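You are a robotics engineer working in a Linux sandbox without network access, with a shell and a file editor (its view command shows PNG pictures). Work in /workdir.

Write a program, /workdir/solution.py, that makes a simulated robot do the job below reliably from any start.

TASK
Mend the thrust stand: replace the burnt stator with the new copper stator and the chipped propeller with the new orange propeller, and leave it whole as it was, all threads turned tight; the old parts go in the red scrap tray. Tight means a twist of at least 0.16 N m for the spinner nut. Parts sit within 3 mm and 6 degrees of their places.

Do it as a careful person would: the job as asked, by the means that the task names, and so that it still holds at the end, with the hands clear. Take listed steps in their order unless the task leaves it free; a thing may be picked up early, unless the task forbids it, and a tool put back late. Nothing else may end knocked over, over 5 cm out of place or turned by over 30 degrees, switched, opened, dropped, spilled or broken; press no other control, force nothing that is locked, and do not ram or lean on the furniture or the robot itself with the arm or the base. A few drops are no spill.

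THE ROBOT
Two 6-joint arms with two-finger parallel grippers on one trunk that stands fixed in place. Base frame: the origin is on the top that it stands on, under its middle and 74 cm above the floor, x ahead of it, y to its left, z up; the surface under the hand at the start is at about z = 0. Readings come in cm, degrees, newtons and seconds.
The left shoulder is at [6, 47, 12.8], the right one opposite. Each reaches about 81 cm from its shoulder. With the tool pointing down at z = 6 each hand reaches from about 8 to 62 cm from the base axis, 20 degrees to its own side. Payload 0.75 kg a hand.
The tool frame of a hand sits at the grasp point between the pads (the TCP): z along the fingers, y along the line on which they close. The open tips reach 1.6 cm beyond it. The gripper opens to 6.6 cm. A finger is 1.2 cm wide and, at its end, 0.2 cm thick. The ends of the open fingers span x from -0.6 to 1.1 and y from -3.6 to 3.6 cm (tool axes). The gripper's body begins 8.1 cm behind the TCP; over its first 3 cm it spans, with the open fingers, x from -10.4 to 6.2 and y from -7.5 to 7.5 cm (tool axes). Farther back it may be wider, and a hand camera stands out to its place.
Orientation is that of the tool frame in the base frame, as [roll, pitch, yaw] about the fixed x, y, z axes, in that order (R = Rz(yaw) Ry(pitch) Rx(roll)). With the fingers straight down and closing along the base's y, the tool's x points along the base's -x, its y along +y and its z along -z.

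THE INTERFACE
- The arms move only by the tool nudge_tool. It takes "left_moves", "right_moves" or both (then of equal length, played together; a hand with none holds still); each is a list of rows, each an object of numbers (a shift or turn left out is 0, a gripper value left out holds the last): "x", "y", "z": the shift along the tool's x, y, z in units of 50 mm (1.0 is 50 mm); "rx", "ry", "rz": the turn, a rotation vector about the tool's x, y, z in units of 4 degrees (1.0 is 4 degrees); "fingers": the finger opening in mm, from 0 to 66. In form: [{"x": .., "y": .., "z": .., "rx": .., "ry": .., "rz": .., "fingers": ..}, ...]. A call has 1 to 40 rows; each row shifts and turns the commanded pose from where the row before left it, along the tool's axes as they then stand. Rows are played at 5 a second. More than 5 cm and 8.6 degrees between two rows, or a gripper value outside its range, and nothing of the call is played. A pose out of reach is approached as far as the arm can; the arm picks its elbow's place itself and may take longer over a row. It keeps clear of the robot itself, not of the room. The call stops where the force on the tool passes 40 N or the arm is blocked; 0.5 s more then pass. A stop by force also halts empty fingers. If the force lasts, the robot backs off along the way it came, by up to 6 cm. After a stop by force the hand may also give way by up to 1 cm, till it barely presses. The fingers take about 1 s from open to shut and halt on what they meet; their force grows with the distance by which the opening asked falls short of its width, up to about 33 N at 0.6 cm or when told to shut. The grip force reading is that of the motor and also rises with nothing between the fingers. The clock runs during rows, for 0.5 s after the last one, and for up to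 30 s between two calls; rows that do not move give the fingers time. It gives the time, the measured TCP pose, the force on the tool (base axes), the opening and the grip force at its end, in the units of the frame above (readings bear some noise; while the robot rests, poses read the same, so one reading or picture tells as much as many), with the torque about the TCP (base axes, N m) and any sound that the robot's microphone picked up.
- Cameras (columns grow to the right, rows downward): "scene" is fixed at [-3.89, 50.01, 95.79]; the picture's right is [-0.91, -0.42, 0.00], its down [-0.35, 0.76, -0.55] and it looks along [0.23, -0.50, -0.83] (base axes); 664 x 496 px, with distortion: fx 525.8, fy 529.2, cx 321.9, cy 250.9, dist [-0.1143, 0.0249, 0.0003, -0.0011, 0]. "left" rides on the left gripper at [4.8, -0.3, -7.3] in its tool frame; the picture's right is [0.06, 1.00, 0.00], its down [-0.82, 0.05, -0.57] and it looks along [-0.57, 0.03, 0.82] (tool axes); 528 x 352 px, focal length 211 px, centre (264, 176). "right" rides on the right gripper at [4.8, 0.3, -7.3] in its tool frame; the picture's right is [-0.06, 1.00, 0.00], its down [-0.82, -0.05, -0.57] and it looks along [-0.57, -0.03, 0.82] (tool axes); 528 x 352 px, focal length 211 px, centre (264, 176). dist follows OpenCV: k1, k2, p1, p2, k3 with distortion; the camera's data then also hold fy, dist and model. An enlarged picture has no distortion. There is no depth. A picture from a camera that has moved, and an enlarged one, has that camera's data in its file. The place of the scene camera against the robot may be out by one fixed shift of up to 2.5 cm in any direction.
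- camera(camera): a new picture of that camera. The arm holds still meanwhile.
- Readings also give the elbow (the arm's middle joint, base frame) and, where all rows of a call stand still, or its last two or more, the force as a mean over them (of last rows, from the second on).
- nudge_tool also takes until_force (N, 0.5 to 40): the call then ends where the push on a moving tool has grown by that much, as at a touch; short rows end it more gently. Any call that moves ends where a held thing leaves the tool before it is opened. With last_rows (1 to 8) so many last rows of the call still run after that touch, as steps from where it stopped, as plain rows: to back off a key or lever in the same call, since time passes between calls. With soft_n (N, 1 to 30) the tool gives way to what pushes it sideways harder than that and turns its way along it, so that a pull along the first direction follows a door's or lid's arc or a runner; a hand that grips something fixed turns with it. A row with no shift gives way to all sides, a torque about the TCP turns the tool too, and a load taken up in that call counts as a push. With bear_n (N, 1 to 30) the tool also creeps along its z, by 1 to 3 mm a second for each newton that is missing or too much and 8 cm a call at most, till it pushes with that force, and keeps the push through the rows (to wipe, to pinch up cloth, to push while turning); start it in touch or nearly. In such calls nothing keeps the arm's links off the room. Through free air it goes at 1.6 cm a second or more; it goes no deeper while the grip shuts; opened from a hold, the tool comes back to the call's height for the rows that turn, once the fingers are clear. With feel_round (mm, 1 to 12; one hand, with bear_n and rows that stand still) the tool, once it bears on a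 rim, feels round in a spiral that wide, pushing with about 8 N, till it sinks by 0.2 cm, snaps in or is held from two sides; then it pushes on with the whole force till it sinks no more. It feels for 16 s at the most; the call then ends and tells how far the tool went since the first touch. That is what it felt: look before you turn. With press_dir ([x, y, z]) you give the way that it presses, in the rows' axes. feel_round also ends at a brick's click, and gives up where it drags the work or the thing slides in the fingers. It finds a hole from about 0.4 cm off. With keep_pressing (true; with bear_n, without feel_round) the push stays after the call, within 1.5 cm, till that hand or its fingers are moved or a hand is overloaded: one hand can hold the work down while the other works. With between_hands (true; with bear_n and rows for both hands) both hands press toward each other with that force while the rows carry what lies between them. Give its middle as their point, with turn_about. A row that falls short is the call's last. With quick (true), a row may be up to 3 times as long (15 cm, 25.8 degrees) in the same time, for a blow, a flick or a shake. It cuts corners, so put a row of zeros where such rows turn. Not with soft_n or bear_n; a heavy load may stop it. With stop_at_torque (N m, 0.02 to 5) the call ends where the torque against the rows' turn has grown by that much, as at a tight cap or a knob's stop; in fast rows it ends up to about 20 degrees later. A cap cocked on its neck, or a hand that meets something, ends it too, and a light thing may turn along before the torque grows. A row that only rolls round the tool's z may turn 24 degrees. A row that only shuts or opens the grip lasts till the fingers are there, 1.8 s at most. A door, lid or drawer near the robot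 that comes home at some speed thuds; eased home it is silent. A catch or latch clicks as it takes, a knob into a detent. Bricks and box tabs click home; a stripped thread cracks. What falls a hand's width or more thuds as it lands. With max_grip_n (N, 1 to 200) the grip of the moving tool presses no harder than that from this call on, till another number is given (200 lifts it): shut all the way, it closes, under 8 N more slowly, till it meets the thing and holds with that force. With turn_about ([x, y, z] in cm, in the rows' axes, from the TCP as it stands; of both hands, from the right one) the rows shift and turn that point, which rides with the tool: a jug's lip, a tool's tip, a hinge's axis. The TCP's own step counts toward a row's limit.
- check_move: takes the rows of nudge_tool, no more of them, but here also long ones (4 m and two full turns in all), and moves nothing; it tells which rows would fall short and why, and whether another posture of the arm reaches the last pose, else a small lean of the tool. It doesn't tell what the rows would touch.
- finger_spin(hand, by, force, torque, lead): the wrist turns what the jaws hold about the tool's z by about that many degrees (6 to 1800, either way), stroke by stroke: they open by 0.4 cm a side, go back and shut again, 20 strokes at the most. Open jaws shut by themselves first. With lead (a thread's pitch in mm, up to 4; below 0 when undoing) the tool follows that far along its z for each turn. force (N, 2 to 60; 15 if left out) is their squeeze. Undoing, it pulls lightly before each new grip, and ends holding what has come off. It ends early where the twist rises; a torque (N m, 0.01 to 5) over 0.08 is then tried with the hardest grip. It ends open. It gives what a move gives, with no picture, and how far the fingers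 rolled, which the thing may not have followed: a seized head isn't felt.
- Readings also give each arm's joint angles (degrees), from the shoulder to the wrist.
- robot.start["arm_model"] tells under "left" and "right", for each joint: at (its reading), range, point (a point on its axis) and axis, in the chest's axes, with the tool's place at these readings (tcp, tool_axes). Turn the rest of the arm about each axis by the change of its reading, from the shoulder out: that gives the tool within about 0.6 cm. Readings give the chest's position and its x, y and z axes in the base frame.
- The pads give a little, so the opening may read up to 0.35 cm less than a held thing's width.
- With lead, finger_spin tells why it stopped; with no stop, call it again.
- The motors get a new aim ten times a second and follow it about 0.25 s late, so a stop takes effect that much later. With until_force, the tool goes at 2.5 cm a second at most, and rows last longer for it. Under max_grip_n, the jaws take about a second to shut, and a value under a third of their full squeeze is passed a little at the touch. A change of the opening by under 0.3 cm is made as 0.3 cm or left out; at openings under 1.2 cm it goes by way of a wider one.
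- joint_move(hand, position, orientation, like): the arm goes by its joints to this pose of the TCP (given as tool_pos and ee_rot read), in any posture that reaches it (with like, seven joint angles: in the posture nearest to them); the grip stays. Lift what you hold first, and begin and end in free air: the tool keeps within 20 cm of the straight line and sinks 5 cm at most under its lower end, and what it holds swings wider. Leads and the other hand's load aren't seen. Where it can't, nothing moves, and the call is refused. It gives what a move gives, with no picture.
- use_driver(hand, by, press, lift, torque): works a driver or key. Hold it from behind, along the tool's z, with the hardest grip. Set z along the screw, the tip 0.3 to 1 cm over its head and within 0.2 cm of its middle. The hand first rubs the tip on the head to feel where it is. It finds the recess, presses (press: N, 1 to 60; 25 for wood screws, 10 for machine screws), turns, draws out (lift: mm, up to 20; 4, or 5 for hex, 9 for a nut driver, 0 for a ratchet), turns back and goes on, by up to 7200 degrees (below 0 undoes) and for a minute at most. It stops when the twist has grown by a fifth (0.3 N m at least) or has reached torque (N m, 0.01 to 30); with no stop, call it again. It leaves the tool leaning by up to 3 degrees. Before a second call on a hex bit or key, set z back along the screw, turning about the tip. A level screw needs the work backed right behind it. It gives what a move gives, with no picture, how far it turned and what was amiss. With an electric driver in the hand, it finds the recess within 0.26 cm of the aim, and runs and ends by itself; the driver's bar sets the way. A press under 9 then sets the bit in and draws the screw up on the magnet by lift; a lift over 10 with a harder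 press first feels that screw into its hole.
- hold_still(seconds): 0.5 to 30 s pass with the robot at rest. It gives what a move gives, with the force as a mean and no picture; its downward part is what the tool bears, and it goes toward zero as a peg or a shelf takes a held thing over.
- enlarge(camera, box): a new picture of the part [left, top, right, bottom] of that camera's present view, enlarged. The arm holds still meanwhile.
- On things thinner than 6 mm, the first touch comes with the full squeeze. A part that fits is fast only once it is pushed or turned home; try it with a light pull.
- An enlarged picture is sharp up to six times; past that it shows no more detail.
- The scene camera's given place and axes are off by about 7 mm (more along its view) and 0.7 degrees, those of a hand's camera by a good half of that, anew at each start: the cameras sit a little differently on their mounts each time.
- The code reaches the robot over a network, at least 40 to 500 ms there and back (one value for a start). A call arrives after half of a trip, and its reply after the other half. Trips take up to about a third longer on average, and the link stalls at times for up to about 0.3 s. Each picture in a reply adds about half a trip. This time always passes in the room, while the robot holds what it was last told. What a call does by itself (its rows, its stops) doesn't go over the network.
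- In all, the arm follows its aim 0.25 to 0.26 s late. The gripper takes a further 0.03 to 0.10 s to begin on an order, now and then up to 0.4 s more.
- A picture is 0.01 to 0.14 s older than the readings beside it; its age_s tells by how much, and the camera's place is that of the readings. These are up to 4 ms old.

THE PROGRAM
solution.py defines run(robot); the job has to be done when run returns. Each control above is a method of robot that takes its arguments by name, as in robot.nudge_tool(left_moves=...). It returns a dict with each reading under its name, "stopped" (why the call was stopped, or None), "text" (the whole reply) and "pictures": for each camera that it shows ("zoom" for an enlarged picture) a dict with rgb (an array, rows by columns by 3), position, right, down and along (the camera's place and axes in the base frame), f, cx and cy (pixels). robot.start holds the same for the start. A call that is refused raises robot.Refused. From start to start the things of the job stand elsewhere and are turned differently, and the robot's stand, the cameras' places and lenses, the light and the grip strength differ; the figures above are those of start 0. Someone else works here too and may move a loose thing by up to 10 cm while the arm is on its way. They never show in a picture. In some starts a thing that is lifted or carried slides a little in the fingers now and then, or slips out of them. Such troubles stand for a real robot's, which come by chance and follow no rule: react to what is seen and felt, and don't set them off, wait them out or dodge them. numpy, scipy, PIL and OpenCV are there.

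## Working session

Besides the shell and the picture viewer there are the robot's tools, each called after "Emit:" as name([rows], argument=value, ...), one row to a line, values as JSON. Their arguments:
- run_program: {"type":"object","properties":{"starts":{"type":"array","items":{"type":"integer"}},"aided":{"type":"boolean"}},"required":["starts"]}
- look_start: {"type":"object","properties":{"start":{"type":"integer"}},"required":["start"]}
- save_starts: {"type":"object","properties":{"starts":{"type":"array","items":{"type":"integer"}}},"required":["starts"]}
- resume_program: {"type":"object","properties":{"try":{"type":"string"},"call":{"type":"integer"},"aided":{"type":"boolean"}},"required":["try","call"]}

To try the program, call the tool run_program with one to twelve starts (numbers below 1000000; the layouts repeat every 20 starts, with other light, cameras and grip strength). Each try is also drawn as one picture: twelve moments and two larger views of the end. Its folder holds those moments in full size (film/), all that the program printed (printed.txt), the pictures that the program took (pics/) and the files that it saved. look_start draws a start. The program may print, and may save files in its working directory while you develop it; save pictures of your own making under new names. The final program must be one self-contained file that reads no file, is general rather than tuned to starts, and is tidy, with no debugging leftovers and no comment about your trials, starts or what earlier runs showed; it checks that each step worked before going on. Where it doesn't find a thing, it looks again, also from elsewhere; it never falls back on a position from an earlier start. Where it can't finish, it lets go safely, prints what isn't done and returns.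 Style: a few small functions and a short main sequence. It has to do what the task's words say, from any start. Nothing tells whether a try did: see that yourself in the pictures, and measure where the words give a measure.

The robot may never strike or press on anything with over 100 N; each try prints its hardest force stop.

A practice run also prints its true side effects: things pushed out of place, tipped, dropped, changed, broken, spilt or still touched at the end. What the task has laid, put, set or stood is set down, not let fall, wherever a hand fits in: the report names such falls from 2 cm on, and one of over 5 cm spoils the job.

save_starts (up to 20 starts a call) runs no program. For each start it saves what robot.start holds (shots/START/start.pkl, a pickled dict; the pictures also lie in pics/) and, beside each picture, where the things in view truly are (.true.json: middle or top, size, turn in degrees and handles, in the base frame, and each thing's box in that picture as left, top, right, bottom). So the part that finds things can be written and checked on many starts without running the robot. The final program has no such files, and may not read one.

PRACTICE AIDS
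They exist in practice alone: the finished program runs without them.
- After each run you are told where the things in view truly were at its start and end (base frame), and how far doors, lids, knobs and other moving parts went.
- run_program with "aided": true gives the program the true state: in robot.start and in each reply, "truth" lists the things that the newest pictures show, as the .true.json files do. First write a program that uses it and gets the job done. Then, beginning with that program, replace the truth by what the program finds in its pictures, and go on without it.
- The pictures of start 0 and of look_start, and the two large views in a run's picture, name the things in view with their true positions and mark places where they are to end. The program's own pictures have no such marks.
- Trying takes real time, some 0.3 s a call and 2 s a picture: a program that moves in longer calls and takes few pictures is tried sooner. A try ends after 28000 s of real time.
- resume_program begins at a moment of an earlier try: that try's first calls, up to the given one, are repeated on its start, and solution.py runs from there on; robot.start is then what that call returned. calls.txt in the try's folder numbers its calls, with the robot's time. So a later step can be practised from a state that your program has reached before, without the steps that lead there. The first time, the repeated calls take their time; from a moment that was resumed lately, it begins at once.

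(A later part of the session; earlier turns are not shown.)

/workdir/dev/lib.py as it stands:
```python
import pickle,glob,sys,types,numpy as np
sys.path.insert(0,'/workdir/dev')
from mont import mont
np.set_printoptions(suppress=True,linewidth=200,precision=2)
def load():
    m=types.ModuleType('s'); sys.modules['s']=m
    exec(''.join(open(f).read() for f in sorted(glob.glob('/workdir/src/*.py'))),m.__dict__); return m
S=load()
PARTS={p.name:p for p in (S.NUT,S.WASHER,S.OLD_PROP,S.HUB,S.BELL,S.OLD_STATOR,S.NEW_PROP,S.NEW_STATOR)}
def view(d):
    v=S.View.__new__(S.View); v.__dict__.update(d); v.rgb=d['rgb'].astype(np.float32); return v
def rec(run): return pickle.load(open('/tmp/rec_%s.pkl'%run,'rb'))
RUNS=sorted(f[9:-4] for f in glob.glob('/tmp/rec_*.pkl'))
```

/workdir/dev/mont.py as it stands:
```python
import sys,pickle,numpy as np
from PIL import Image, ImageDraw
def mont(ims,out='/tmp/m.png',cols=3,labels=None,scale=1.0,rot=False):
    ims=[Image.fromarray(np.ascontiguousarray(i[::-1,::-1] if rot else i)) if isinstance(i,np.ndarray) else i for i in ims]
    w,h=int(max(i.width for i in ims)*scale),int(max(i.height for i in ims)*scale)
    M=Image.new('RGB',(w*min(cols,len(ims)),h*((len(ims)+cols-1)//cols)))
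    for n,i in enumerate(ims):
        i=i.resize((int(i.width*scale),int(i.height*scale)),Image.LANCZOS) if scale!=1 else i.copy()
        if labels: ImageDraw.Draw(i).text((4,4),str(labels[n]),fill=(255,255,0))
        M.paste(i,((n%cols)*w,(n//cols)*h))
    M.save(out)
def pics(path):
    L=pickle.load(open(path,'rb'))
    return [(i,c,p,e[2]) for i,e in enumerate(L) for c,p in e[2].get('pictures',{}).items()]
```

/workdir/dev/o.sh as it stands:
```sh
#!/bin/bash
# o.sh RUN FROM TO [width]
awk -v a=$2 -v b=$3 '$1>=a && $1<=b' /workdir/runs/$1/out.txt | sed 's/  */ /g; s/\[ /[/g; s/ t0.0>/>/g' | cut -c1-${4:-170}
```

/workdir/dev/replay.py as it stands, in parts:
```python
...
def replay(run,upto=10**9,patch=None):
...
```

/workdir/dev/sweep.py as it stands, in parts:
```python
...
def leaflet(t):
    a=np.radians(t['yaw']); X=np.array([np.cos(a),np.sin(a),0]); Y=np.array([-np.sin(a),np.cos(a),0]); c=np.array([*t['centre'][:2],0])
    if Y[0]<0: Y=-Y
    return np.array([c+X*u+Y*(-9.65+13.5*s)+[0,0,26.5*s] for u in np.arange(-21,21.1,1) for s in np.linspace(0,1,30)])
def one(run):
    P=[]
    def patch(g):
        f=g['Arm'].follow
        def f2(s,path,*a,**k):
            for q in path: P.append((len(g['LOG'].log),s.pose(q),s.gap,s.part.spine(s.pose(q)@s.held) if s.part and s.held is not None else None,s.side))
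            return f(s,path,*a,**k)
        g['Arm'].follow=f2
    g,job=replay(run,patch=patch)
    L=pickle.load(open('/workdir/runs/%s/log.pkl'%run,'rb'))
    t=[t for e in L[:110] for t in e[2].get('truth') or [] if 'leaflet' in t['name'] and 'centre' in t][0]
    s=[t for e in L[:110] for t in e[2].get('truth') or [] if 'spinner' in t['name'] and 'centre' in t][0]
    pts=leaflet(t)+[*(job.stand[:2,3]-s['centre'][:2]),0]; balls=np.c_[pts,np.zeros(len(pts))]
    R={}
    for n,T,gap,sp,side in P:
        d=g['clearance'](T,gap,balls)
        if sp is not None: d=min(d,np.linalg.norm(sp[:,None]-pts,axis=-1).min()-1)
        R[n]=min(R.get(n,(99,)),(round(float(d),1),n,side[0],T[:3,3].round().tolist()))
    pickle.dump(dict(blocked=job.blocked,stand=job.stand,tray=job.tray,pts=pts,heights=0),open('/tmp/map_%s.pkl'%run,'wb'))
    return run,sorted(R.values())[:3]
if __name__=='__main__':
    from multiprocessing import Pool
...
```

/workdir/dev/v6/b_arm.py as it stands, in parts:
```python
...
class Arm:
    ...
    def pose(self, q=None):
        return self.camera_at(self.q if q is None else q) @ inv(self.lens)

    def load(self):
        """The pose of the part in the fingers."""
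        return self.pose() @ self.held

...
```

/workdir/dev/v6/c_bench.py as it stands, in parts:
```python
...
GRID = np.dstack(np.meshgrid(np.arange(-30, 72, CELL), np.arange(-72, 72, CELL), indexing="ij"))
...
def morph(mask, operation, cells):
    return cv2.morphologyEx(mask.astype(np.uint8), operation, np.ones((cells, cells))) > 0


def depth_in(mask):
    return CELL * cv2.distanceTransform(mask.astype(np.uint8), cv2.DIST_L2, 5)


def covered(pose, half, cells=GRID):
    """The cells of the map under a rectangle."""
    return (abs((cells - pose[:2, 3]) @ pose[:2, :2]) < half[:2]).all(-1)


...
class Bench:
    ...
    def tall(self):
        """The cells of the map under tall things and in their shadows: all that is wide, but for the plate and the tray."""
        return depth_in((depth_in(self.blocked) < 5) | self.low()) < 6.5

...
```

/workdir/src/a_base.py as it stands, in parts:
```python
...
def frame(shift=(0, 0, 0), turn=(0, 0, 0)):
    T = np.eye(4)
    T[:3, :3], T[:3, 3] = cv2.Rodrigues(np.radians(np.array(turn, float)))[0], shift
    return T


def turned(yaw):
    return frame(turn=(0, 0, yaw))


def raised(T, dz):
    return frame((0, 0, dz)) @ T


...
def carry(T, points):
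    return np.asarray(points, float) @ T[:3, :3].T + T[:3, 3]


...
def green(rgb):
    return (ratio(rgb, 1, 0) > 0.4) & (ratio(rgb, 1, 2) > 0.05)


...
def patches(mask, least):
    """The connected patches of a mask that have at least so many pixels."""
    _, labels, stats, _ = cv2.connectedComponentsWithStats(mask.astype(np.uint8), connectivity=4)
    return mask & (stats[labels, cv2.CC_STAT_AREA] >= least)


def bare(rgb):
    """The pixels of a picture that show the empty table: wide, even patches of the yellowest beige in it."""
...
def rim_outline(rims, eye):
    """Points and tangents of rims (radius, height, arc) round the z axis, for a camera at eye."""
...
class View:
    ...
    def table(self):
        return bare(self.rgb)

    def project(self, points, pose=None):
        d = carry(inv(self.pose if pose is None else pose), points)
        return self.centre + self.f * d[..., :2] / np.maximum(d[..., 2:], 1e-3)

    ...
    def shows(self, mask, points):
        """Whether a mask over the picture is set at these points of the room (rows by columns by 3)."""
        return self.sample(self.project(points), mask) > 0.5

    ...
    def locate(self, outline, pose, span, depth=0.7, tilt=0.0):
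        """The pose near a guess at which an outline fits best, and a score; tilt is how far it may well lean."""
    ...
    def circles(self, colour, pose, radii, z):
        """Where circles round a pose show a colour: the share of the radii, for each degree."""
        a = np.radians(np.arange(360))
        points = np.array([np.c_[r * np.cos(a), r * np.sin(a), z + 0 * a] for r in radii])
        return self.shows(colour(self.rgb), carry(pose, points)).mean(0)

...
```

```bash
cd /workdir && dev/o.sh 021_start4 640 700 150 | head -50; python3 - <<'E'
import pickle
L=pickle.load(open('runs/021_start4/log.pkl','rb'))
last=None
for i,e in enumerate(L):
    for t in e[2].get('truth') or []:
        if 'leaflet' in t['name'] and 'centre' in t and t['centre']!=last: print(i,t['centre']); last=t['centre']
E
```

```text
 653 sightings spinner nut [12] <[4.43 27.81 0.00] 0.0> -> [12] 
 658 inspect spinner nut <[13.00 -12.50 0.00] 0.0> 1.600 -> None score 0.17 truth [23.60 -11.90 -0.40] yaw -37.0 tilt 100
 659 sightings spinner nut (view) <[13.00 -12.50 0.00] 0.0> -> [12] 
 663 inspect spinner nut <[23.50 -14.50 0.00] 0.0> 1.600 -> None score 0.19 truth [23.60 -11.90 -0.40] yaw -37.0 tilt 100
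 664 sightings spinner nut (view) <[23.50 -14.50 0.00] 0.0> -> [12] 
 669 inspect spinner nut <[22.50 -30.00 0.00] 0.0> 1.600 -> None score 0.17 truth [23.60 -11.90 -0.40] yaw -37.0 tilt 100
 670 sightings spinner nut (view) <[22.50 -30.00 0.00] 0.0> -> [12] 
 675 inspect spinner nut <[24.00 -13.00 0.00] 0.0> 1.600 -> None score 0.25 truth [23.60 -11.90 -0.40] yaw -37.0 tilt 100
 676 sightings spinner nut (view) <[24.00 -13.00 0.00] 0.0> -> [12] 
 683 inspect spinner nut <[7.50 -12.50 0.00] 0.0> 1.600 -> None score 0.15 truth [23.60 -11.90 -0.40] yaw -37.0 tilt 100
 684 sightings spinner nut (view) <[7.50 -12.50 0.00] 0.0> -> [12] 
 686 inspect spinner nut <[13.00 -12.50 0.00] 0.0> 1.600 -> None score 0.16 truth [23.60 -11.90 -0.40] yaw -37.0 tilt 100
 687 sightings spinner nut (view) <[13.00 -12.50 0.00] 0.0> -> [12] 
 691 ! find Stuck('the right hand is stopped on its way')
 691 ! find_again Stuck('the right hand is stopped on its way')
 691 > find_again spinner nut t=1344.6
 696 ! find_again Stuck('the right hand is stopped on its way')
 696 ! put_aside Failed('the spinner nut cannot be brought to its place')
 696 free_spot red prop washer -> <[24.50 -5.50 0.00] 0.0> 
 696 plan red prop washer <[24.50 -5.50 0.00] 0.0> (left, right) -> (right, <[0.00 0.25 1.85] 90.0>) 
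0 [40.9, -7.1, 13.3]
467 [41.3, -7.5, 13.3]
468 [41.5, -7.7, 13.3]
611 [45.2, -6.7, 13.3]
612 [45.4, -6.7, 13.3]
613 [45.5, -6.7, 13.3]
615 [45.7, -6.7, 13.3]
```

```bash
cd /workdir && cat > /tmp/c4.py <<'E'
import sys; sys.path.insert(0,'/workdir/dev')
from lib import *
import collections
D=collections.defaultdict(list)
for run in RUNS:
    R=rec(run)
    for r in R['rec']:
        if r['ok']: D[r['part'],r['span'],r['depth']].append((r['pose'][2,3]-r['guess'][2,3],r['score'],run,r['call']))
for k in sorted(D):
    M=np.array([d[:2] for d in D[k]]); print(k,len(M),'dz',np.percentile(M[:,0],[0,5,50,95,100]),'score',np.percentile(M[:,1],[0,5,50]))
E
python3 /tmp/c4.py; dev/o.sh 021_start4 455 470 120; dev/o.sh 021_start4 595 612 120
```

```text
('burnt stator', 0.5, 0.5) 1 dz [0. 0. 0. 0. 0.] score [0.55 0.55 0.55]
('burnt stator', 0.7, 0.9) 66 dz [-0.29 -0.27 -0.08  0.07  0.19] score [0.5  0.54 0.68]
('burnt stator', 1.2, 0.7) 33 dz [-0.26 -0.24 -0.12  0.09  0.38] score [0.6  0.61 0.75]
('chipped propeller', 0.5, 0.7) 1 dz [0.02 0.02 0.02 0.02 0.02] score [0.72 0.72 0.72]
('chipped propeller', 0.7, 0.9) 70 dz [-0.31 -0.23 -0.07  0.06  0.15] score [0.52 0.53 0.6 ]
('chipped propeller', 1.2, 0.7) 35 dz [-0.32 -0.23 -0.11  0.02  0.21] score [0.53 0.58 0.65]
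('chipped propeller', 1.6, 0.7) 1 dz [0.29 0.29 0.29 0.29 0.29] score [0.63 0.63 0.63]
('knurled drive hub', 0.5, 0.5) 22 dz [-0.2  -0.18 -0.06  0.03  0.2 ] score [0.3  0.34 0.43]
('knurled drive hub', 0.5, 0.7) 40 dz [-0.17 -0.14  0.02  0.08  0.11] score [0.42 0.44 0.62]
('knurled drive hub', 0.7, 0.9) 130 dz [-0.42 -0.15 -0.01  0.16  0.56] score [0.49 0.57 0.62]
('knurled drive hub', 1.2, 0.7) 65 dz [-0.3  -0.25 -0.06  0.04  0.21] score [0.55 0.57 0.63]
('motor bell', 0.5, 0.5) 22 dz [-0.22 -0.22 -0.1  -0.02 -0.  ] score [0.54 0.57 0.61]
('motor bell', 0.5, 0.7) 46 dz [-0.21 -0.12 -0.01  0.03  0.04] score [0.52 0.6  0.77]
('motor bell', 0.7, 0.9) 144 dz [-0.25 -0.13 -0.03  0.15  0.23] score [0.61 0.67 0.74]
('motor bell', 1.2, 0.7) 69 dz [-0.22 -0.14 -0.02  0.13  0.2 ] score [0.7  0.72 0.77]
('motor bell', 1.6, 0.7) 5 dz [-0.1  -0.09 -0.    0.16  0.2 ] score [0.7  0.7  0.71]
('new copper stator', 0.5, 0.5) 22 dz [-0.35 -0.34 -0.05  0.32  0.42] score [0.35 0.37 0.43]
('new copper stator', 0.5, 0.7) 44 dz [-0.32 -0.16  0.01  0.04  0.08] score [0.4  0.42 0.65]
('new copper stator', 0.7, 0.9) 75 dz [-0.24 -0.12 -0.01  0.11  0.21] score [0.48 0.51 0.65]
('new copper stator', 1.2, 0.7) 36 dz [-0.05 -0.05  0.04  0.09  0.12] score [0.5  0.53 0.7 ]
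('new copper stator', 1.4, 0.9) 1 dz [-0.03 -0.03 -0.03 -0.03 -0.03] score [0.69 0.69 0.69]
('new copper stator', 1.6, 0.7) 42 dz [-0.35 -0.28 -0.15  0.05  0.07] score [0.55 0.57 0.6 ]
('new orange propeller', 0.5, 0.5) 24 dz [-0.23 -0.16 -0.01  0.17  0.37] score [0.31 0.33 0.38]
('new orange propeller', 0.5, 0.7) 41 dz [-0.2  -0.14  0.01  0.07  0.09] score [0.37 0.38 0.63]
('new orange propeller', 0.7, 0.9) 67 dz [-0.34 -0.16 -0.01  0.18  0.22] score [0.43 0.47 0.57]
('new orange propeller', 1.2, 0.7) 30 dz [-0.2  -0.13 -0.02  0.1   0.19] score [0.54 0.6  0.65]
('new orange propeller', 1.6, 0.7) 37 dz [-0.51 -0.38 -0.1   0.06  0.08] score [0.61 0.61 0.67]
('red prop washer', 0.5, 0.5) 21 dz [-0.25 -0.24 -0.03  0.05  0.05] score [0.52 0.54 0.59]
('red prop washer', 0.5, 0.7) 39 dz [-0.26 -0.21 -0.    0.03  0.04] score [0.55 0.56 0.75]
('red prop washer', 0.7, 0.9) 135 dz [-0.21 -0.12 -0.03  0.14  0.25] score [0.5  0.62 0.75]
('red prop washer', 1.2, 0.7) 64 dz [-0.28 -0.18 -0.03  0.04  0.15] score [0.66 0.67 0.75]
('red prop washer', 1.6, 0.7) 1 dz [-0.02 -0.02 -0.02 -0.02 -0.02] score [0.7 0.7 0.7]
('spinner nut', 0.5, 0.5) 1 dz [0.54 0.54 0.54 0.54 0.54] score [0.59 0.59 0.59]
('spinner nut', 0.5, 0.7) 38 dz [-0.08 -0.06  0.01  0.52  0.55] score [0.44 0.46 0.52]
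('spinner nut', 0.6, 0.6) 544 dz [-0.58 -0.31 -0.04  0.14  0.51] score [0.44 0.54 0.61]
('spinner nut', 0.7, 0.9) 136 dz [-0.29 -0.12 -0.03  0.15  0.29] score [0.37 0.48 0.6 ]
('spinner nut', 1.2, 0.7) 64 dz [-0.48 -0.26 -0.09  0.04  0.11] score [0.37 0.41 0.52]
 459 inspect spinner nut <[27.00 7.00 0.00] 0.0> 1.600 -> None score 0.17 truth [23.60 -11.90 -0.40] yaw -37.0 tilt 100
 460 sightings spinner nut (view) <[27.00 7.00 0.00] 0.0> -> [12] 
 462 inspect spinner nut <[28.50 7.00 0.00] 0.0> 1.600 -> None score 0.15 truth [23.60 -11.90 -0.40] yaw -37.0 tilt 100
 463 sightings spinner nut (view) <[28.50 7.00 0.00] 0.0> -> [12] 
 469 inspect spinner nut <[46.50 15.50 0.00] 0.0> 1.600 -> None score 0.06 truth [23.60 -11.90 -0.40] yaw -37.0 tilt 100
 470 sightings spinner nut (view) <[46.50 15.50 0.00] 0.0> -> [12] 
 595 sightings spinner nut (view) <[13.00 -12.50 0.00] 0.0> -> [12] 
 603 inspect spinner nut <[39.50 1.50 0.00] 0.0> 1.600 -> None score 0.19 truth [23.60 -11.90 -0.40] yaw -37.0 tilt 100
 604 sightings spinner nut (view) <[39.50 1.50 0.00] 0.0> -> [12] 
 612 inspect spinner nut <[52.00 -2.50 0.00] 0.0> 1.600 -> None score 0.15 truth [23.60 -11.90 -0.40] yaw -37.0 tilt 100
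```

```bash
cd /workdir && cat dev/replay.py && cat > /tmp/maps.py <<'E'
import sys; sys.path.insert(0,'/workdir/dev')
import pickle,numpy as np
from replay import replay
from sweep import leaflet
from mont import mont
class Done(BaseException): pass
def one(run):
    box={}
    def patch(g):
        ex=g['Job'].explore
        def e2(s):
            ex(s); box['b']=s.blocked.copy(); box['t']=s.tall() if callable(s.tall) else s.tall; box['s']=s.stand; box['L']=g['LOG'].truth; raise Done
        g['Job'].explore=e2
    try: replay(run,patch=patch)
    except Done: pass
    im=np.full(box['b'].shape+(3,),230,np.uint8); im[box['b']]=120; im[box['t']]=(60,60,160)
    t=[t for n,t in box['L'].items() if 'leaflet' in n][0]; s=box['L']['spinner nut']
    pts=leaflet(t)+[*(box['s'][:2,3]-s['centre'][:2]),0]
    for p in pts:
        i,j=int((p[0]+30)*2),int((p[1]+72)*2)
        if 0<=i<im.shape[0] and (p[2]<.1 or p[2]>26.4): im[i,j]=(255,0,0) if p[2]>1 else (0,255,0)
    return im[::-1,::-1]
if __name__=='__main__':
    from multiprocessing import Pool
    ims=Pool(2).map(one,sys.argv[1:]); mont(ims,labels=sys.argv[1:],cols=3,scale=1.3)
E
python3 /tmp/maps.py 021_start4 021_start9 021_start2 021_start6 021_start3 021_start11 2>&1 | tail -5
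```

```text
"""replay(run, upto) -> (globals, job): replays a run's own solution.py on its log; job.allviews lists the views"""
import pickle,os,sys,io,contextlib,numpy as np
class Stop(BaseException): pass
def replay(run,upto=10**9,patch=None):
    d='/workdir/runs/'+run; log=pickle.load(open(d+'/log.pkl','rb')); os.makedirs('/tmp/rp',exist_ok=True); cwd=os.getcwd(); os.chdir('/tmp/rp')
    import types; m=types.ModuleType('x'); sys.modules['x']=m; g=m.__dict__; exec(open(d+'/solution.py').read(),g)
    class R:
        Refused=RuntimeError
        def __getattr__(s,n): raise Stop()
    L=g['_Log'](R(),log[:upto+1]); g['LOG']=L; V={}; look=g['Arm'].look; J=[]
    def look2(s,*a,**k):
        v=look(s,*a,**k); v.side=s.side; v.truth=dict(L.truth); v.lens=s.lens; V[len(L.log)-1]=v; return v
    g['Arm'].look=look2; init=g['Job'].__init__
    def init2(s,*a): J.append(s); init(s,*a)
    g['Job'].__init__=init2
    if patch: patch(g)
    with contextlib.redirect_stdout(io.StringIO()):
        try: g['_run'](L)
        except (Exception,Stop) as e: pass
    os.chdir(cwd); J[0].allviews=V; return g,J[0]
```

View /tmp/m.png

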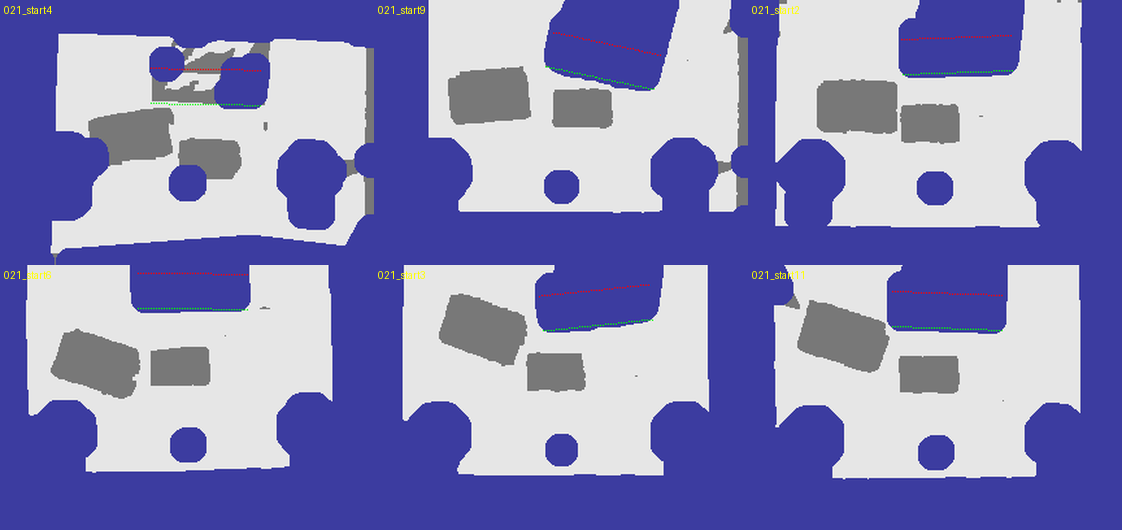

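```bash
cd /workdir && cat > /tmp/m2.py <<'E'
import sys; sys.path.insert(0,'/workdir/dev')
from lib import *
from mont import pics
P=[p for p in pics('/workdir/runs/%s/log.pkl'%sys.argv[1]) if p[1] in('left','right') and p[0]>0][:12]
ims=[]
for i,c,p,_ in [P[k] for k in (0,1,2,6,7,8)]:
    rgb=p['rgb'].astype(np.float32); m=S.patches(S.bare(rgb),4000); im=p['rgb'].copy(); im[m]=(im[m]*[.6,1,.6]).astype(np.uint8); ims.append(im)
mont(ims,scale=0.7)
E
python3 /tmp/m2.py 021_start4
```

```text
(no output)
```

View /tmp/m.png

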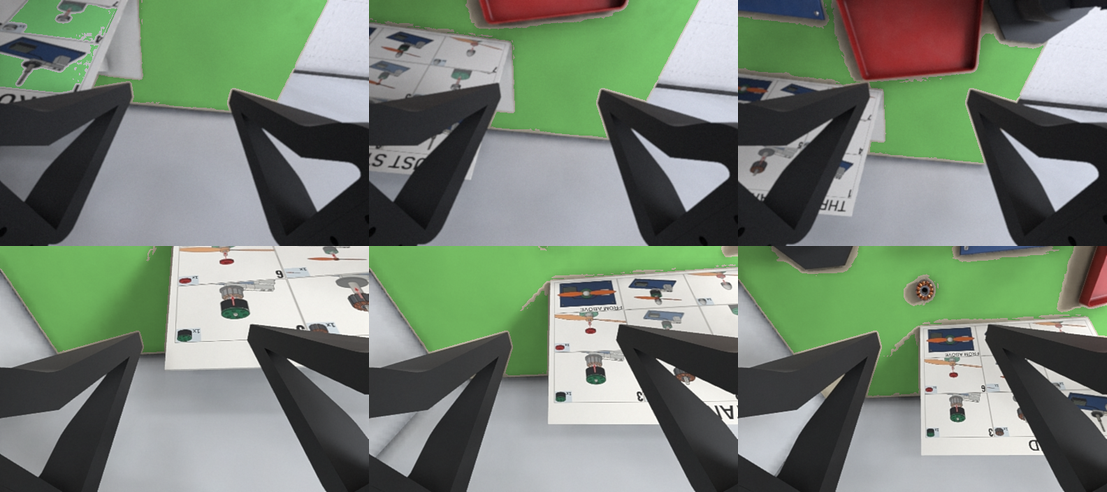

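```bash
cd /workdir && cat > /tmp/m3.py <<'E'
import sys; sys.path.insert(0,'/workdir/dev')
from lib import *
from sweep import leaflet
from replay import replay
import os
class Done(BaseException): pass
def get(run):
    f='/tmp/sc_%s.pkl'%run
    if not os.path.exists(f):
        box={}
        def patch(g):
            def ft(s,views):
                box.update(views=[dict(rgb=v.rgb.astype(np.uint8),f=v.f,centre=v.centre,pose=v.pose,q=v.q) for v in views],stand=s.stand,tray=s.tray,truth=g['LOG'].truth); raise Done
            g['Bench'].find_tray=ft
        try: replay(run,patch=patch)
        except Done: pass
        pickle.dump(box,open(f,'wb'))
    return pickle.load(open(f,'rb'))
def one(run):
    B=get(run)
    if not B: return run,
    V=[view(v) for v in B['views']]; cells=np.dstack([S.GRID,0*S.GRID[...,0]])
    t=[t for n,t in B['truth'].items() if 'leaflet' in n][0]; s=B['truth']['spinner nut']
    pts=leaflet(t)+[*(B['stand'][:2,3]-s['centre'][:2]),0]; ij=((pts[:,:2]+[30,72])*2).astype(int); ij=ij[ij[:,0]<204]
    low=S.covered(B['stand'],S.PLATE+2)|S.covered(B['tray'],S.TRAY+2); out=[]
    for name,fn,n in (('now',lambda v:S.patches(v.table,4000),1),('two',lambda v:S.patches(v.table,4000),2),('share',lambda v:S.patches(v.table,v.table.sum()/5),1),('share3',lambda v:S.patches(v.table,v.table.sum()/3.5),1)):
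        free=np.sum([v.shows(fn(v),cells) for v in V],0)>=n
        b=S.morph(~free,2,3); tall=S.depth_in((S.depth_in(b)<5)|low)<6.5
        out.append('%s %3.0f%% %5d |'%(name,100*tall[ij[:,0],ij[:,1]].mean(),(~tall).sum()/4))
    return run,*out
if __name__=='__main__':
    from multiprocessing import Pool
    runs=sorted(r for r in os.listdir('/workdir/runs') if r[:3] in('019','020','021'))
    for r in Pool(2).imap(one,runs): print(*r,flush=True)
E
python3 /tmp/m3.py
```

```text
019_start113 now 100%  6996 | two 100%  6576 | share 100%  6844 | share3 100%  6844 |
019_start114 now 100%  7133 | two 100%  6727 | share 100%  7086 | share3 100%  7071 |
019_start121 now 100%  7157 | two 100%  7013 | share 100%  7157 | share3 100%  7140 |
019_start122 now 100%  7411 | two 100%  6651 | share 100%  7331 | share3 100%  7216 |
019_start123 now 100%  7004 | two 100%  6786 | share 100%  7004 | share3 100%  7004 |
019_start124 now 100%  6993 | two 100%  5610 | share 100%  6958 | share3 100%  6957 |
019_start125 now 100%  7674 | two 100%  7018 | share 100%  7376 | share3 100%  7376 |
019_start126 now 100%  6874 | two 100%  6636 | share 100%  6874 | share3 100%  6874 |
019_start127 now  99%  7008 | two 100%  6596 | share  99%  7008 | share3  99%  7007 |
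019_start128 now 100%  7131 | two 100%  6774 | share 100%  7131 | share3 100%  7126 |
019_start133
019_start134 now 100%  7103 | two 100%  6798 | share 100%  7103 | share3 100%  7103 |
020_start114 now 100%  7145 | two 100%  6761 | share 100%  7093 | share3 100%  7079 |
020_start133 now 100%  6919 | two 100%  6726 | share 100%  6919 | share3 100%  6919 |
020_start140 now 100%  7113 | two 100%  6532 | share 100%  6876 | share3 100%  6844 |
020_start141 now 100%  7072 | two 100%  6889 | share 100%  7072 | share3 100%  7072 |
020_start142 now  99%  7404 | two 100%  6805 | share  99%  7291 | share3  99%  7169 |
020_start143 now 100%  7012 | two 100%  6864 | share 100%  7012 | share3 100%  7012 |
020_start144 now 100%  7043 | two 100%  5590 | share 100%  6995 | share3 100%  6995 |
020_start145 now 100%  7553 | two 100%  6971 | share 100%  7333 | share3 100%  7333 |
020_start146 now 100%  6970 | two 100%  6698 | share 100%  6970 | share3 100%  6970 |
020_start147 now  99%  7114 | two  99%  6873 | share  99%  7114 | share3  99%  7112 |
Still running in the background as job /tmp/bash_jobs.1000/4cf313e4811b (pid 8060).
```

```bash
sleep 120; tail -14 /tmp/bash_jobs.1000/4cf313e4811b/stdout
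```

```text
019_start127 now  99%  7008 | two 100%  6596 | share  99%  7008 | share3  99%  7007 |
019_start128 now 100%  7131 | two 100%  6774 | share 100%  7131 | share3 100%  7126 |
019_start133
019_start134 now 100%  7103 | two 100%  6798 | share 100%  7103 | share3 100%  7103 |
020_start114 now 100%  7145 | two 100%  6761 | share 100%  7093 | share3 100%  7079 |
020_start133 now 100%  6919 | two 100%  6726 | share 100%  6919 | share3 100%  6919 |
020_start140 now 100%  7113 | two 100%  6532 | share 100%  6876 | share3 100%  6844 |
020_start141 now 100%  7072 | two 100%  6889 | share 100%  7072 | share3 100%  7072 |
020_start142 now  99%  7404 | two 100%  6805 | share  99%  7291 | share3  99%  7169 |
020_start143 now 100%  7012 | two 100%  6864 | share 100%  7012 | share3 100%  7012 |
020_start144 now 100%  7043 | two 100%  5590 | share 100%  6995 | share3 100%  6995 |
020_start145 now 100%  7553 | two 100%  6971 | share 100%  7333 | share3 100%  7333 |
020_start146 now 100%  6970 | two 100%  6698 | share 100%  6970 | share3 100%  6970 |
020_start147 now  99%  7114 | two  99%  6873 | share  99%  7114 | share3  99%  7112 |
```

```bash
cd /workdir && ps aux --sort=-%cpu | head -5 | cut -c1-150; cat > /tmp/b1.py <<'E'
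import sys,time; sys.path.insert(0,'/workdir/dev')
from lib import *
from itertools import product
import cv2
ims=[]
for s in (0,2,4,5,7,9,10,11):
    D=[d for d in pickle.load(open('/workdir/runs/021_start%d/drops.pkl'%s,'rb')) if d['part']=='motor bell'][0]
    v=view(D['views'][0]); part=S.BELL; c=v.project(S.carry(D['stand'],(0,0,12.5)))
    im=cv2.resize(cv2.getRectSubPix(v.rgb.astype(np.uint8),(130,130),tuple(map(float,c))),None,fx=2,fy=2,interpolation=cv2.INTER_CUBIC); ims.append(im)
    print(s,D['truth'])
mont(ims,cols=4)
E
python3 /tmp/b1.py
```

```text
USER       PID %CPU %MEM    VSZ   RSS TTY      STAT START   TIME COMMAND
root      3358  0.7  0.0      0     0 ?        I    18:43   1:43 [kdamond.0]
root         1  0.6  0.3  66832 14060 ?        S<Ll 16:18   2:22 /process_api --firecracker-init --addr 0.0.0.0:2024 --max-ws-buffer-size 32768 --bloc
0 {'name': 'motor bell', 'centre': [29.1, -7.3, 12.4], 'size': [5.2, 5.2, 3.3], 'yaw': -115.0, 'tilt': 66, 'foot_top_z': [8.4, 16.3]}
2 {'name': 'motor bell', 'centre': [25.3, 1.5, 12.0], 'size': [5.2, 5.2, 3.3], 'yaw': -103.0, 'tilt': 51, 'foot_top_z': [8.2, 15.9]}
4 {'name': 'motor bell', 'centre': [10.5, -8.3, 12.0], 'size': [5.2, 5.2, 3.3], 'yaw': -103.0, 'tilt': 51, 'foot_top_z': [8.2, 15.9]}
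5 {'name': 'motor bell', 'centre': [29.5, -7.7, 12.1], 'size': [5.2, 5.2, 3.3], 'yaw': -102.0, 'tilt': 51, 'foot_top_z': [8.2, 15.9]}
7 {'name': 'motor bell', 'centre': [35.3, -8.2, 13.1], 'size': [5.2, 5.2, 3.3], 'yaw': -94.0, 'tilt': 39, 'foot_top_z': [9.6, 16.6]}
9 {'name': 'motor bell', 'centre': [29.4, -8.1, 12.1], 'size': [5.2, 5.2, 3.3], 'yaw': -87.0, 'tilt': 51, 'foot_top_z': [8.7, 15.4]}
10 {'name': 'motor bell', 'centre': [30.5, -8.4, 12.1], 'size': [5.2, 5.2, 3.3], 'yaw': -94.0, 'tilt': 51, 'foot_top_z': [8.5, 15.6]}
11 {'name': 'motor bell', 'centre': [30.5, 1.7, 12.0], 'size': [5.2, 5.2, 3.3], 'yaw': -99.0, 'tilt': 51, 'foot_top_z': [8.2, 15.9]}
```

View /tmp/m.png

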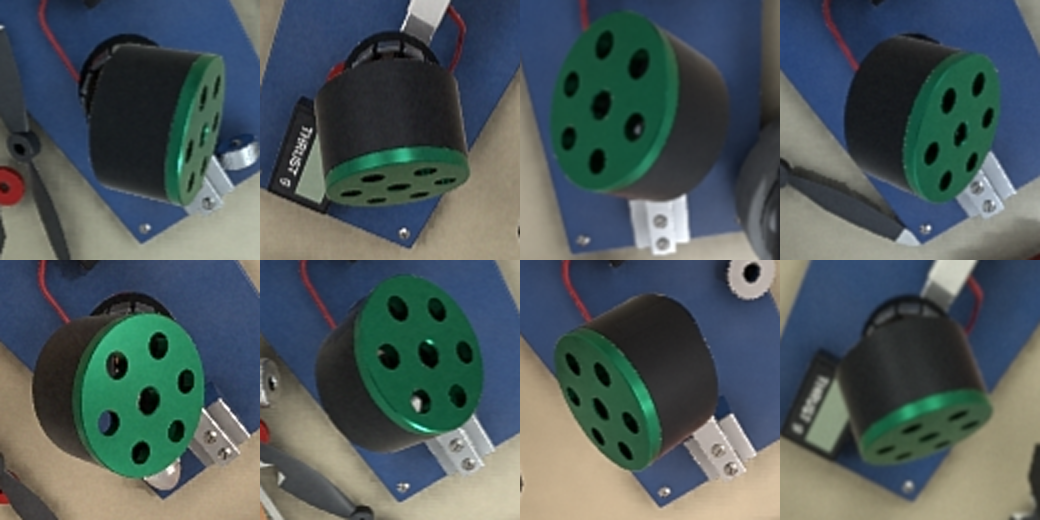

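```bash
cd /workdir && kill -- -$(cat /tmp/bash_jobs.1000/4cf313e4811b/pid); sleep 2; sed -i "s/Pool(2).imap/Pool(2,maxtasksperchild=1).imap/; s/if r\[:3\] in('019','020','021'))/if r[:3] in('021',))/" /tmp/m3.py; sed -i "s/Pool(2).imap/Pool(2,maxtasksperchild=1).imap/" dev/sweep.py; timeout 500 python3 /tmp/m3.py
```

```text
021_start0 now 100%  7183 | two 100%  6520 | share 100%  6939 | share3 100%  6939 |
021_start1 now 100%  7087 | two 100%  6911 | share 100%  7087 | share3 100%  7087 |
021_start10 now 100%  7785 | two 100%  7208 | share 100%  7496 | share3 100%  7496 |
021_start11 now 100%  7006 | two 100%  6529 | share 100%  6749 | share3 100%  6084 |
021_start2 now 100%  7424 | two 100%  6854 | share 100%  7318 | share3 100%  7194 |
021_start3 now 100%  7037 | two 100%  6829 | share 100%  7026 | share3 100%  7026 |
021_start4 now  49%  7390 | two 100%  5336 | share 100%  6712 | share3 100%  6712 |
021_start5 now 100%  7548 | two 100%  7010 | share 100%  7324 | share3 100%  7324 |
021_start6 now 100%  7068 | two 100%  6835 | share 100%  7068 | share3 100%  7068 |
021_start7 now 100%  7028 | two 100%  6709 | share 100%  7028 | share3 100%  7022 |
021_start8 now 100%  6966 | two 100%  6728 | share 100%  6966 | share3 100%  6958 |
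021_start9 now 100%  7213 | two 100%  6634 | share 100%  6990 | share3 100%  6975 |
```

```bash
cd /workdir && cat > /tmp/b2.py <<'E'
import sys,time; sys.path.insert(0,'/workdir/dev')
from lib import *
from itertools import product
import cv2
from numpy.linalg import inv
ims=[]
for s in (0,2,4,5,7,9,10,11):
    D=[d for d in pickle.load(open('/workdir/runs/021_start%d/drops.pkl'%s,'rb')) if d['part']=='motor bell'][0]
    v=view(D['views'][0]); part=S.BELL; c=v.project(S.carry(D['stand'],(0,0,12.5))); t0=time.time()
    K=3; v.rgb=cv2.resize(cv2.getRectSubPix(v.rgb,(130,130),tuple(map(float,c))),None,fx=K,fy=K,interpolation=cv2.INTER_CUBIC); v.centre=(v.centre-c+64.5+.5)*K-.5; v.f*=K
    G=[S.raised(D['stand'],12.3)@S.turned(yaw)@S.frame((-.4,0,0),(0,tilt,0))@S.frame((0,0,-1.65)) for yaw in range(0,360,20) for tilt in (40,55)]
    R=sorted((v.locate(part.outline,g,1.0,0.7,5.0) for g in G),key=lambda r:-r[1])
    P,sc=R[0]; P,sc2=v.locate(part.outline,P,0.3,0.3,5.0)
    print(s,np.array([r[1] for r in R[:5]]),'%.2f'%sc2,S.carry(P,(0,0,1.65))-[*D['stand'][:2,3],0],'tilt %.0f'%np.degrees(np.arccos(P[2,2])),D['truth']['centre'],D['truth']['tilt'],'y.z %.2f'%P[2,1],'green %.2f'%v.circles(S.green,P,[1.0],3.25).mean(),'%.0fs'%(time.time()-t0))
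    im=np.clip(v.rgb,0,255).astype(np.uint8)
    for p in v.project(S.carry(P,S.rim_outline(part.rims+[(2.585,0,S.ALL)],S.carry(inv(P),v.pose[:3,3]))[0])): cv2.circle(im,tuple(int(x) for x in p.round()),1,(255,255,0),-1)
    ims.append(im)
mont(ims,cols=4,scale=0.7)
E
python3 /tmp/b2.py
```

```text
0 [0.22 0.21 0.2  0.2  0.2 ] 0.23 [ 0.55 -0.66 11.82] tilt 45 [29.1, -7.3, 12.4] 66 y.z -0.05 green 0.00 8s
2 [0.28 0.24 0.2  0.19 0.19] 0.30 [-0.71 -1.01 11.4 ] tilt 53 [25.3, 1.5, 12.0] 51 y.z 0.03 green 0.26 8s
4 [0.33 0.23 0.23 0.23 0.22] 0.35 [ 0.75 -0.16 11.49] tilt 40 [10.5, -8.3, 12.0] 51 y.z -0.05 green 1.00 6s
5 [0.28 0.25 0.24 0.23 0.23] 0.28 [ 0.69  0.11 12.11] tilt 55 [29.5, -7.7, 12.1] 51 y.z 0.03 green 1.00 6s
7 [0.6  0.56 0.52 0.52 0.38] 0.60 [ 0.28 -0.19 13.02] tilt 39 [35.3, -8.2, 13.1] 39 y.z -0.11 green 1.00 6s
9 [0.42 0.31 0.23 0.22 0.22] 0.42 [-0.51 -0.14 11.86] tilt 46 [29.4, -8.1, 12.1] 51 y.z -0.09 green 1.00 6s
10 [0.26 0.22 0.2  0.19 0.19] 0.27 [ 0.13  0.97 11.21] tilt 54 [30.5, -8.4, 12.1] 51 y.z -0.05 green 1.00 6s
11 [0.29 0.26 0.23 0.23 0.21] 0.30 [-0.77 -0.06 13.56] tilt 54 [30.5, 1.7, 12.0] 51 y.z 0.07 green 0.35 6s<string>:82: RuntimeWarning: invalid value encountered in log
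```

View /tmp/m.png

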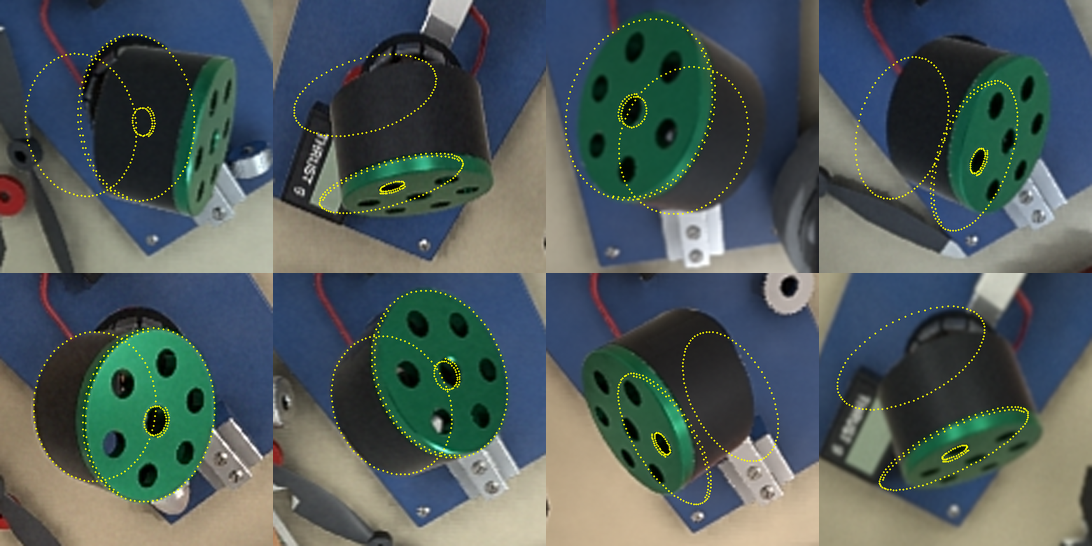

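```bash
cd /workdir && cat > /tmp/b3.py <<'E'
import sys,time; sys.path.insert(0,'/workdir/dev')
from lib import *
from itertools import product
import cv2
from numpy.linalg import inv
from scipy.optimize import least_squares
ims=[]
def askew(v,stand,cap):
    pix=np.argwhere(S.patches(S.green(v.rgb),300))[:,::-1]
    ways=np.exp(1j*np.radians(np.arange(0,360,10))); ways=np.array([ways.real,ways.imag])
    pose=lambda x: stand@S.frame((*x[:2],12.2+x[2]),(0,0,x[3]))@S.frame(turn=(0,x[4],0))@S.frame((0,0,-1.65))
    pts=S.rim_outline([(2.585,3.27,S.ALL),(2.585,cap,S.ALL)],np.ones(3))[0]
    extent=(pix@ways).max(0)
    misfit=lambda x: np.r_[((v.project(S.carry(pose(x),pts))@ways).max(0)-extent)*400/v.f,x[:3]]
    R=sorted((least_squares(misfit,[0,0,0,yaw,50],loss='soft_l1',x_scale=[1,1,1,20,20]) for yaw in range(0,360,60)),key=lambda r:r.cost)
    return pose(R[0].x),R[0].x,np.array([r.cost for r in R])
for cap in (2.9,2.8,2.7):
  ims=[]
  for s in (0,2,4,5,7,9,10,11):
    D=[d for d in pickle.load(open('/workdir/runs/021_start%d/drops.pkl'%s,'rb')) if d['part']=='motor bell'][0]
    v=view(D['views'][0]); part=S.BELL; c=v.project(S.carry(D['stand'],(0,0,12.5))); t0=time.time()
    K=3; v.rgb=np.clip(cv2.resize(cv2.getRectSubPix(v.rgb,(130,130),tuple(map(float,c))),None,fx=K,fy=K,interpolation=cv2.INTER_CUBIC),0,255); v.centre=(v.centre-c+64.5+.5)*K-.5; v.f*=K
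    P,x,costs=askew(v,D['stand'],cap)
    true0={0:(30,-8),2:(25,2),4:(10,-8),5:(30,-8),7:(35,-8),9:(30,-8),10:(30,-8),11:(30,2)}[s]
    print(cap,s,x,'err',S.carry(P,(0,0,1.65))-[*D['stand'][:2,3],0]-(np.array(D['truth']['centre'])-[*true0,0]),D['truth']['tilt'],costs)
    im=np.clip(v.rgb,0,255).astype(np.uint8)
    for p in v.project(S.carry(P,S.rim_outline(part.rims+[(2.585,0,S.ALL)],S.carry(inv(P),v.pose[:3,3]))[0])): cv2.circle(im,tuple(int(x) for x in p.round()),1,(255,255,0),-1)
    ims.append(im)
  if cap==2.8: mont(ims,cols=4,scale=0.7)
E
python3 /tmp/b3.py
```

```text
2.9 0 [ -0.72   0.79  -0.85 139.37  67.02] err [ 0.19  0.1  -1.05] 66 [13.93 13.93 13.93 13.93 23.97 23.97]
2.9 2 [  0.3   -0.57  -1.2  305.51  56.17] err [-0.01 -0.07 -1.  ] 51 [31.84 31.84 31.84 33.76 44.24 44.24]
2.9 4 [  0.39  -0.27  -0.46 -37.95  48.57] err [-0.12  0.02 -0.26] 51 [10.98 10.98 28.01 28.01 28.01 28.01]
2.9 5 [ -0.47   0.28  -0.58 -39.99 -48.09] err [ 0.03 -0.03 -0.48] 51 [ 7.21  7.21  7.21  7.21  7.21 19.07]
2.9 7 [  0.27  -0.19   0.79 -27.42 -39.24] err [-0.02  0.01 -0.11] 39 [14.61 14.61 14.61 23.43 23.43 23.43]
2.9 9 [ -0.51  -0.12  -0.46 188.55  48.87] err [ 0.09 -0.02 -0.36] 51 [ 6.31  6.31  6.31  6.31 19.7  19.7 ]
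2.9 10 [  0.53  -0.21  -0.65 346.11  49.08] err [ 0.03  0.18 -0.55] 51 [15.62 15.62 15.62 15.62 15.62 28.87]
2.9 11 [  0.34  -0.45  -1.52 323.55  56.82] err [-0.16 -0.15 -1.32] 51 [26.4  26.4  26.4  26.4  28.04 36.46]
2.8 0 [ -0.74   0.85  -0.94 138.95  68.36] err [ 0.17  0.16 -1.14] 66 [16.49 16.49 16.49 19.15 19.15 27.28]
2.8 2 [  0.32  -0.61  -1.25 305.36  58.05] err [ 0.02 -0.11 -1.05] 51 [31.79 31.79 31.79 31.79 33.77 45.87]
2.8 4 [  0.4   -0.27  -0.47 322.35  49.61] err [-0.11  0.02 -0.27] 51 [ 10.08  10.08  30.46  30.46 211.13 211.67]
2.8 5 [ -0.48   0.3   -0.61 139.54  49.14] err [ 0.02  0.   -0.51] 51 [ 6.24  6.24  6.24  6.24  6.24 20.46]
2.8 7 [  0.27  -0.19   0.79 -28.19 -40.11] err [-0.03  0.02 -0.11] 39 [15.14 15.14 15.14 25.78 25.78 25.78]
2.8 9 [ -0.52  -0.12  -0.47 188.24  49.83] err [ 0.08 -0.02 -0.37] 51 [ 5.7   5.7   5.7   5.7  21.64 21.64]
2.8 10 [  0.56  -0.21  -0.67 346.63  50.35] err [ 0.06  0.19 -0.57] 51 [14.56 14.56 14.56 14.56 14.56 30.58]
2.8 11 [  0.37  -0.49  -1.58 -36.72  58.7 ] err [-0.12 -0.19 -1.38] 51 [26.65 26.65 26.65 26.65 28.27 37.96]
2.7 0 [ -0.76   0.91  -1.05 138.51  69.72] err [ 0.15  0.22 -1.25] 66 [20.82 20.82 20.82 23.34 23.34 31.53]
2.7 2 [  0.35  -0.65  -1.31 -54.81  60.46] err [ 0.04 -0.15 -1.11] 51 [33.04 33.04 33.04 33.04 34.83 46.96]
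2.7 4 [  0.42  -0.27  -0.49 322.59  50.61] err [-0.09  0.01 -0.29] 51 [  9.86   9.86  33.06  33.06  33.06 209.31]
2.7 5 [ -0.49   0.33  -0.64 -40.9  -50.19] err [ 0.01  0.03 -0.54] 51 [  5.95   5.95   5.95   5.95  22.12 268.5 ]
2.7 7 [  0.26  -0.18   0.78 -28.73 -40.96] err [-0.03  0.03 -0.12] 39 [16.04 16.04 16.04 28.2  28.2  28.2 ]
2.7 9 [ -0.54  -0.11  -0.49 187.98  50.8 ] err [ 0.06 -0.01 -0.39] 51 [ 5.55  5.55  5.55  5.55 23.72 23.72]
2.7 10 [  0.59  -0.2   -0.7  -12.85  51.62] err [ 0.09  0.19 -0.6 ] 51 [14.02 14.02 14.02 14.02 14.02 32.57]
2.7 11 [  0.4   -0.52  -1.62 -37.07  61.2 ] err [-0.09 -0.22 -1.42] 51 [27.96 27.96 27.96 27.96 29.55 39.52]
```

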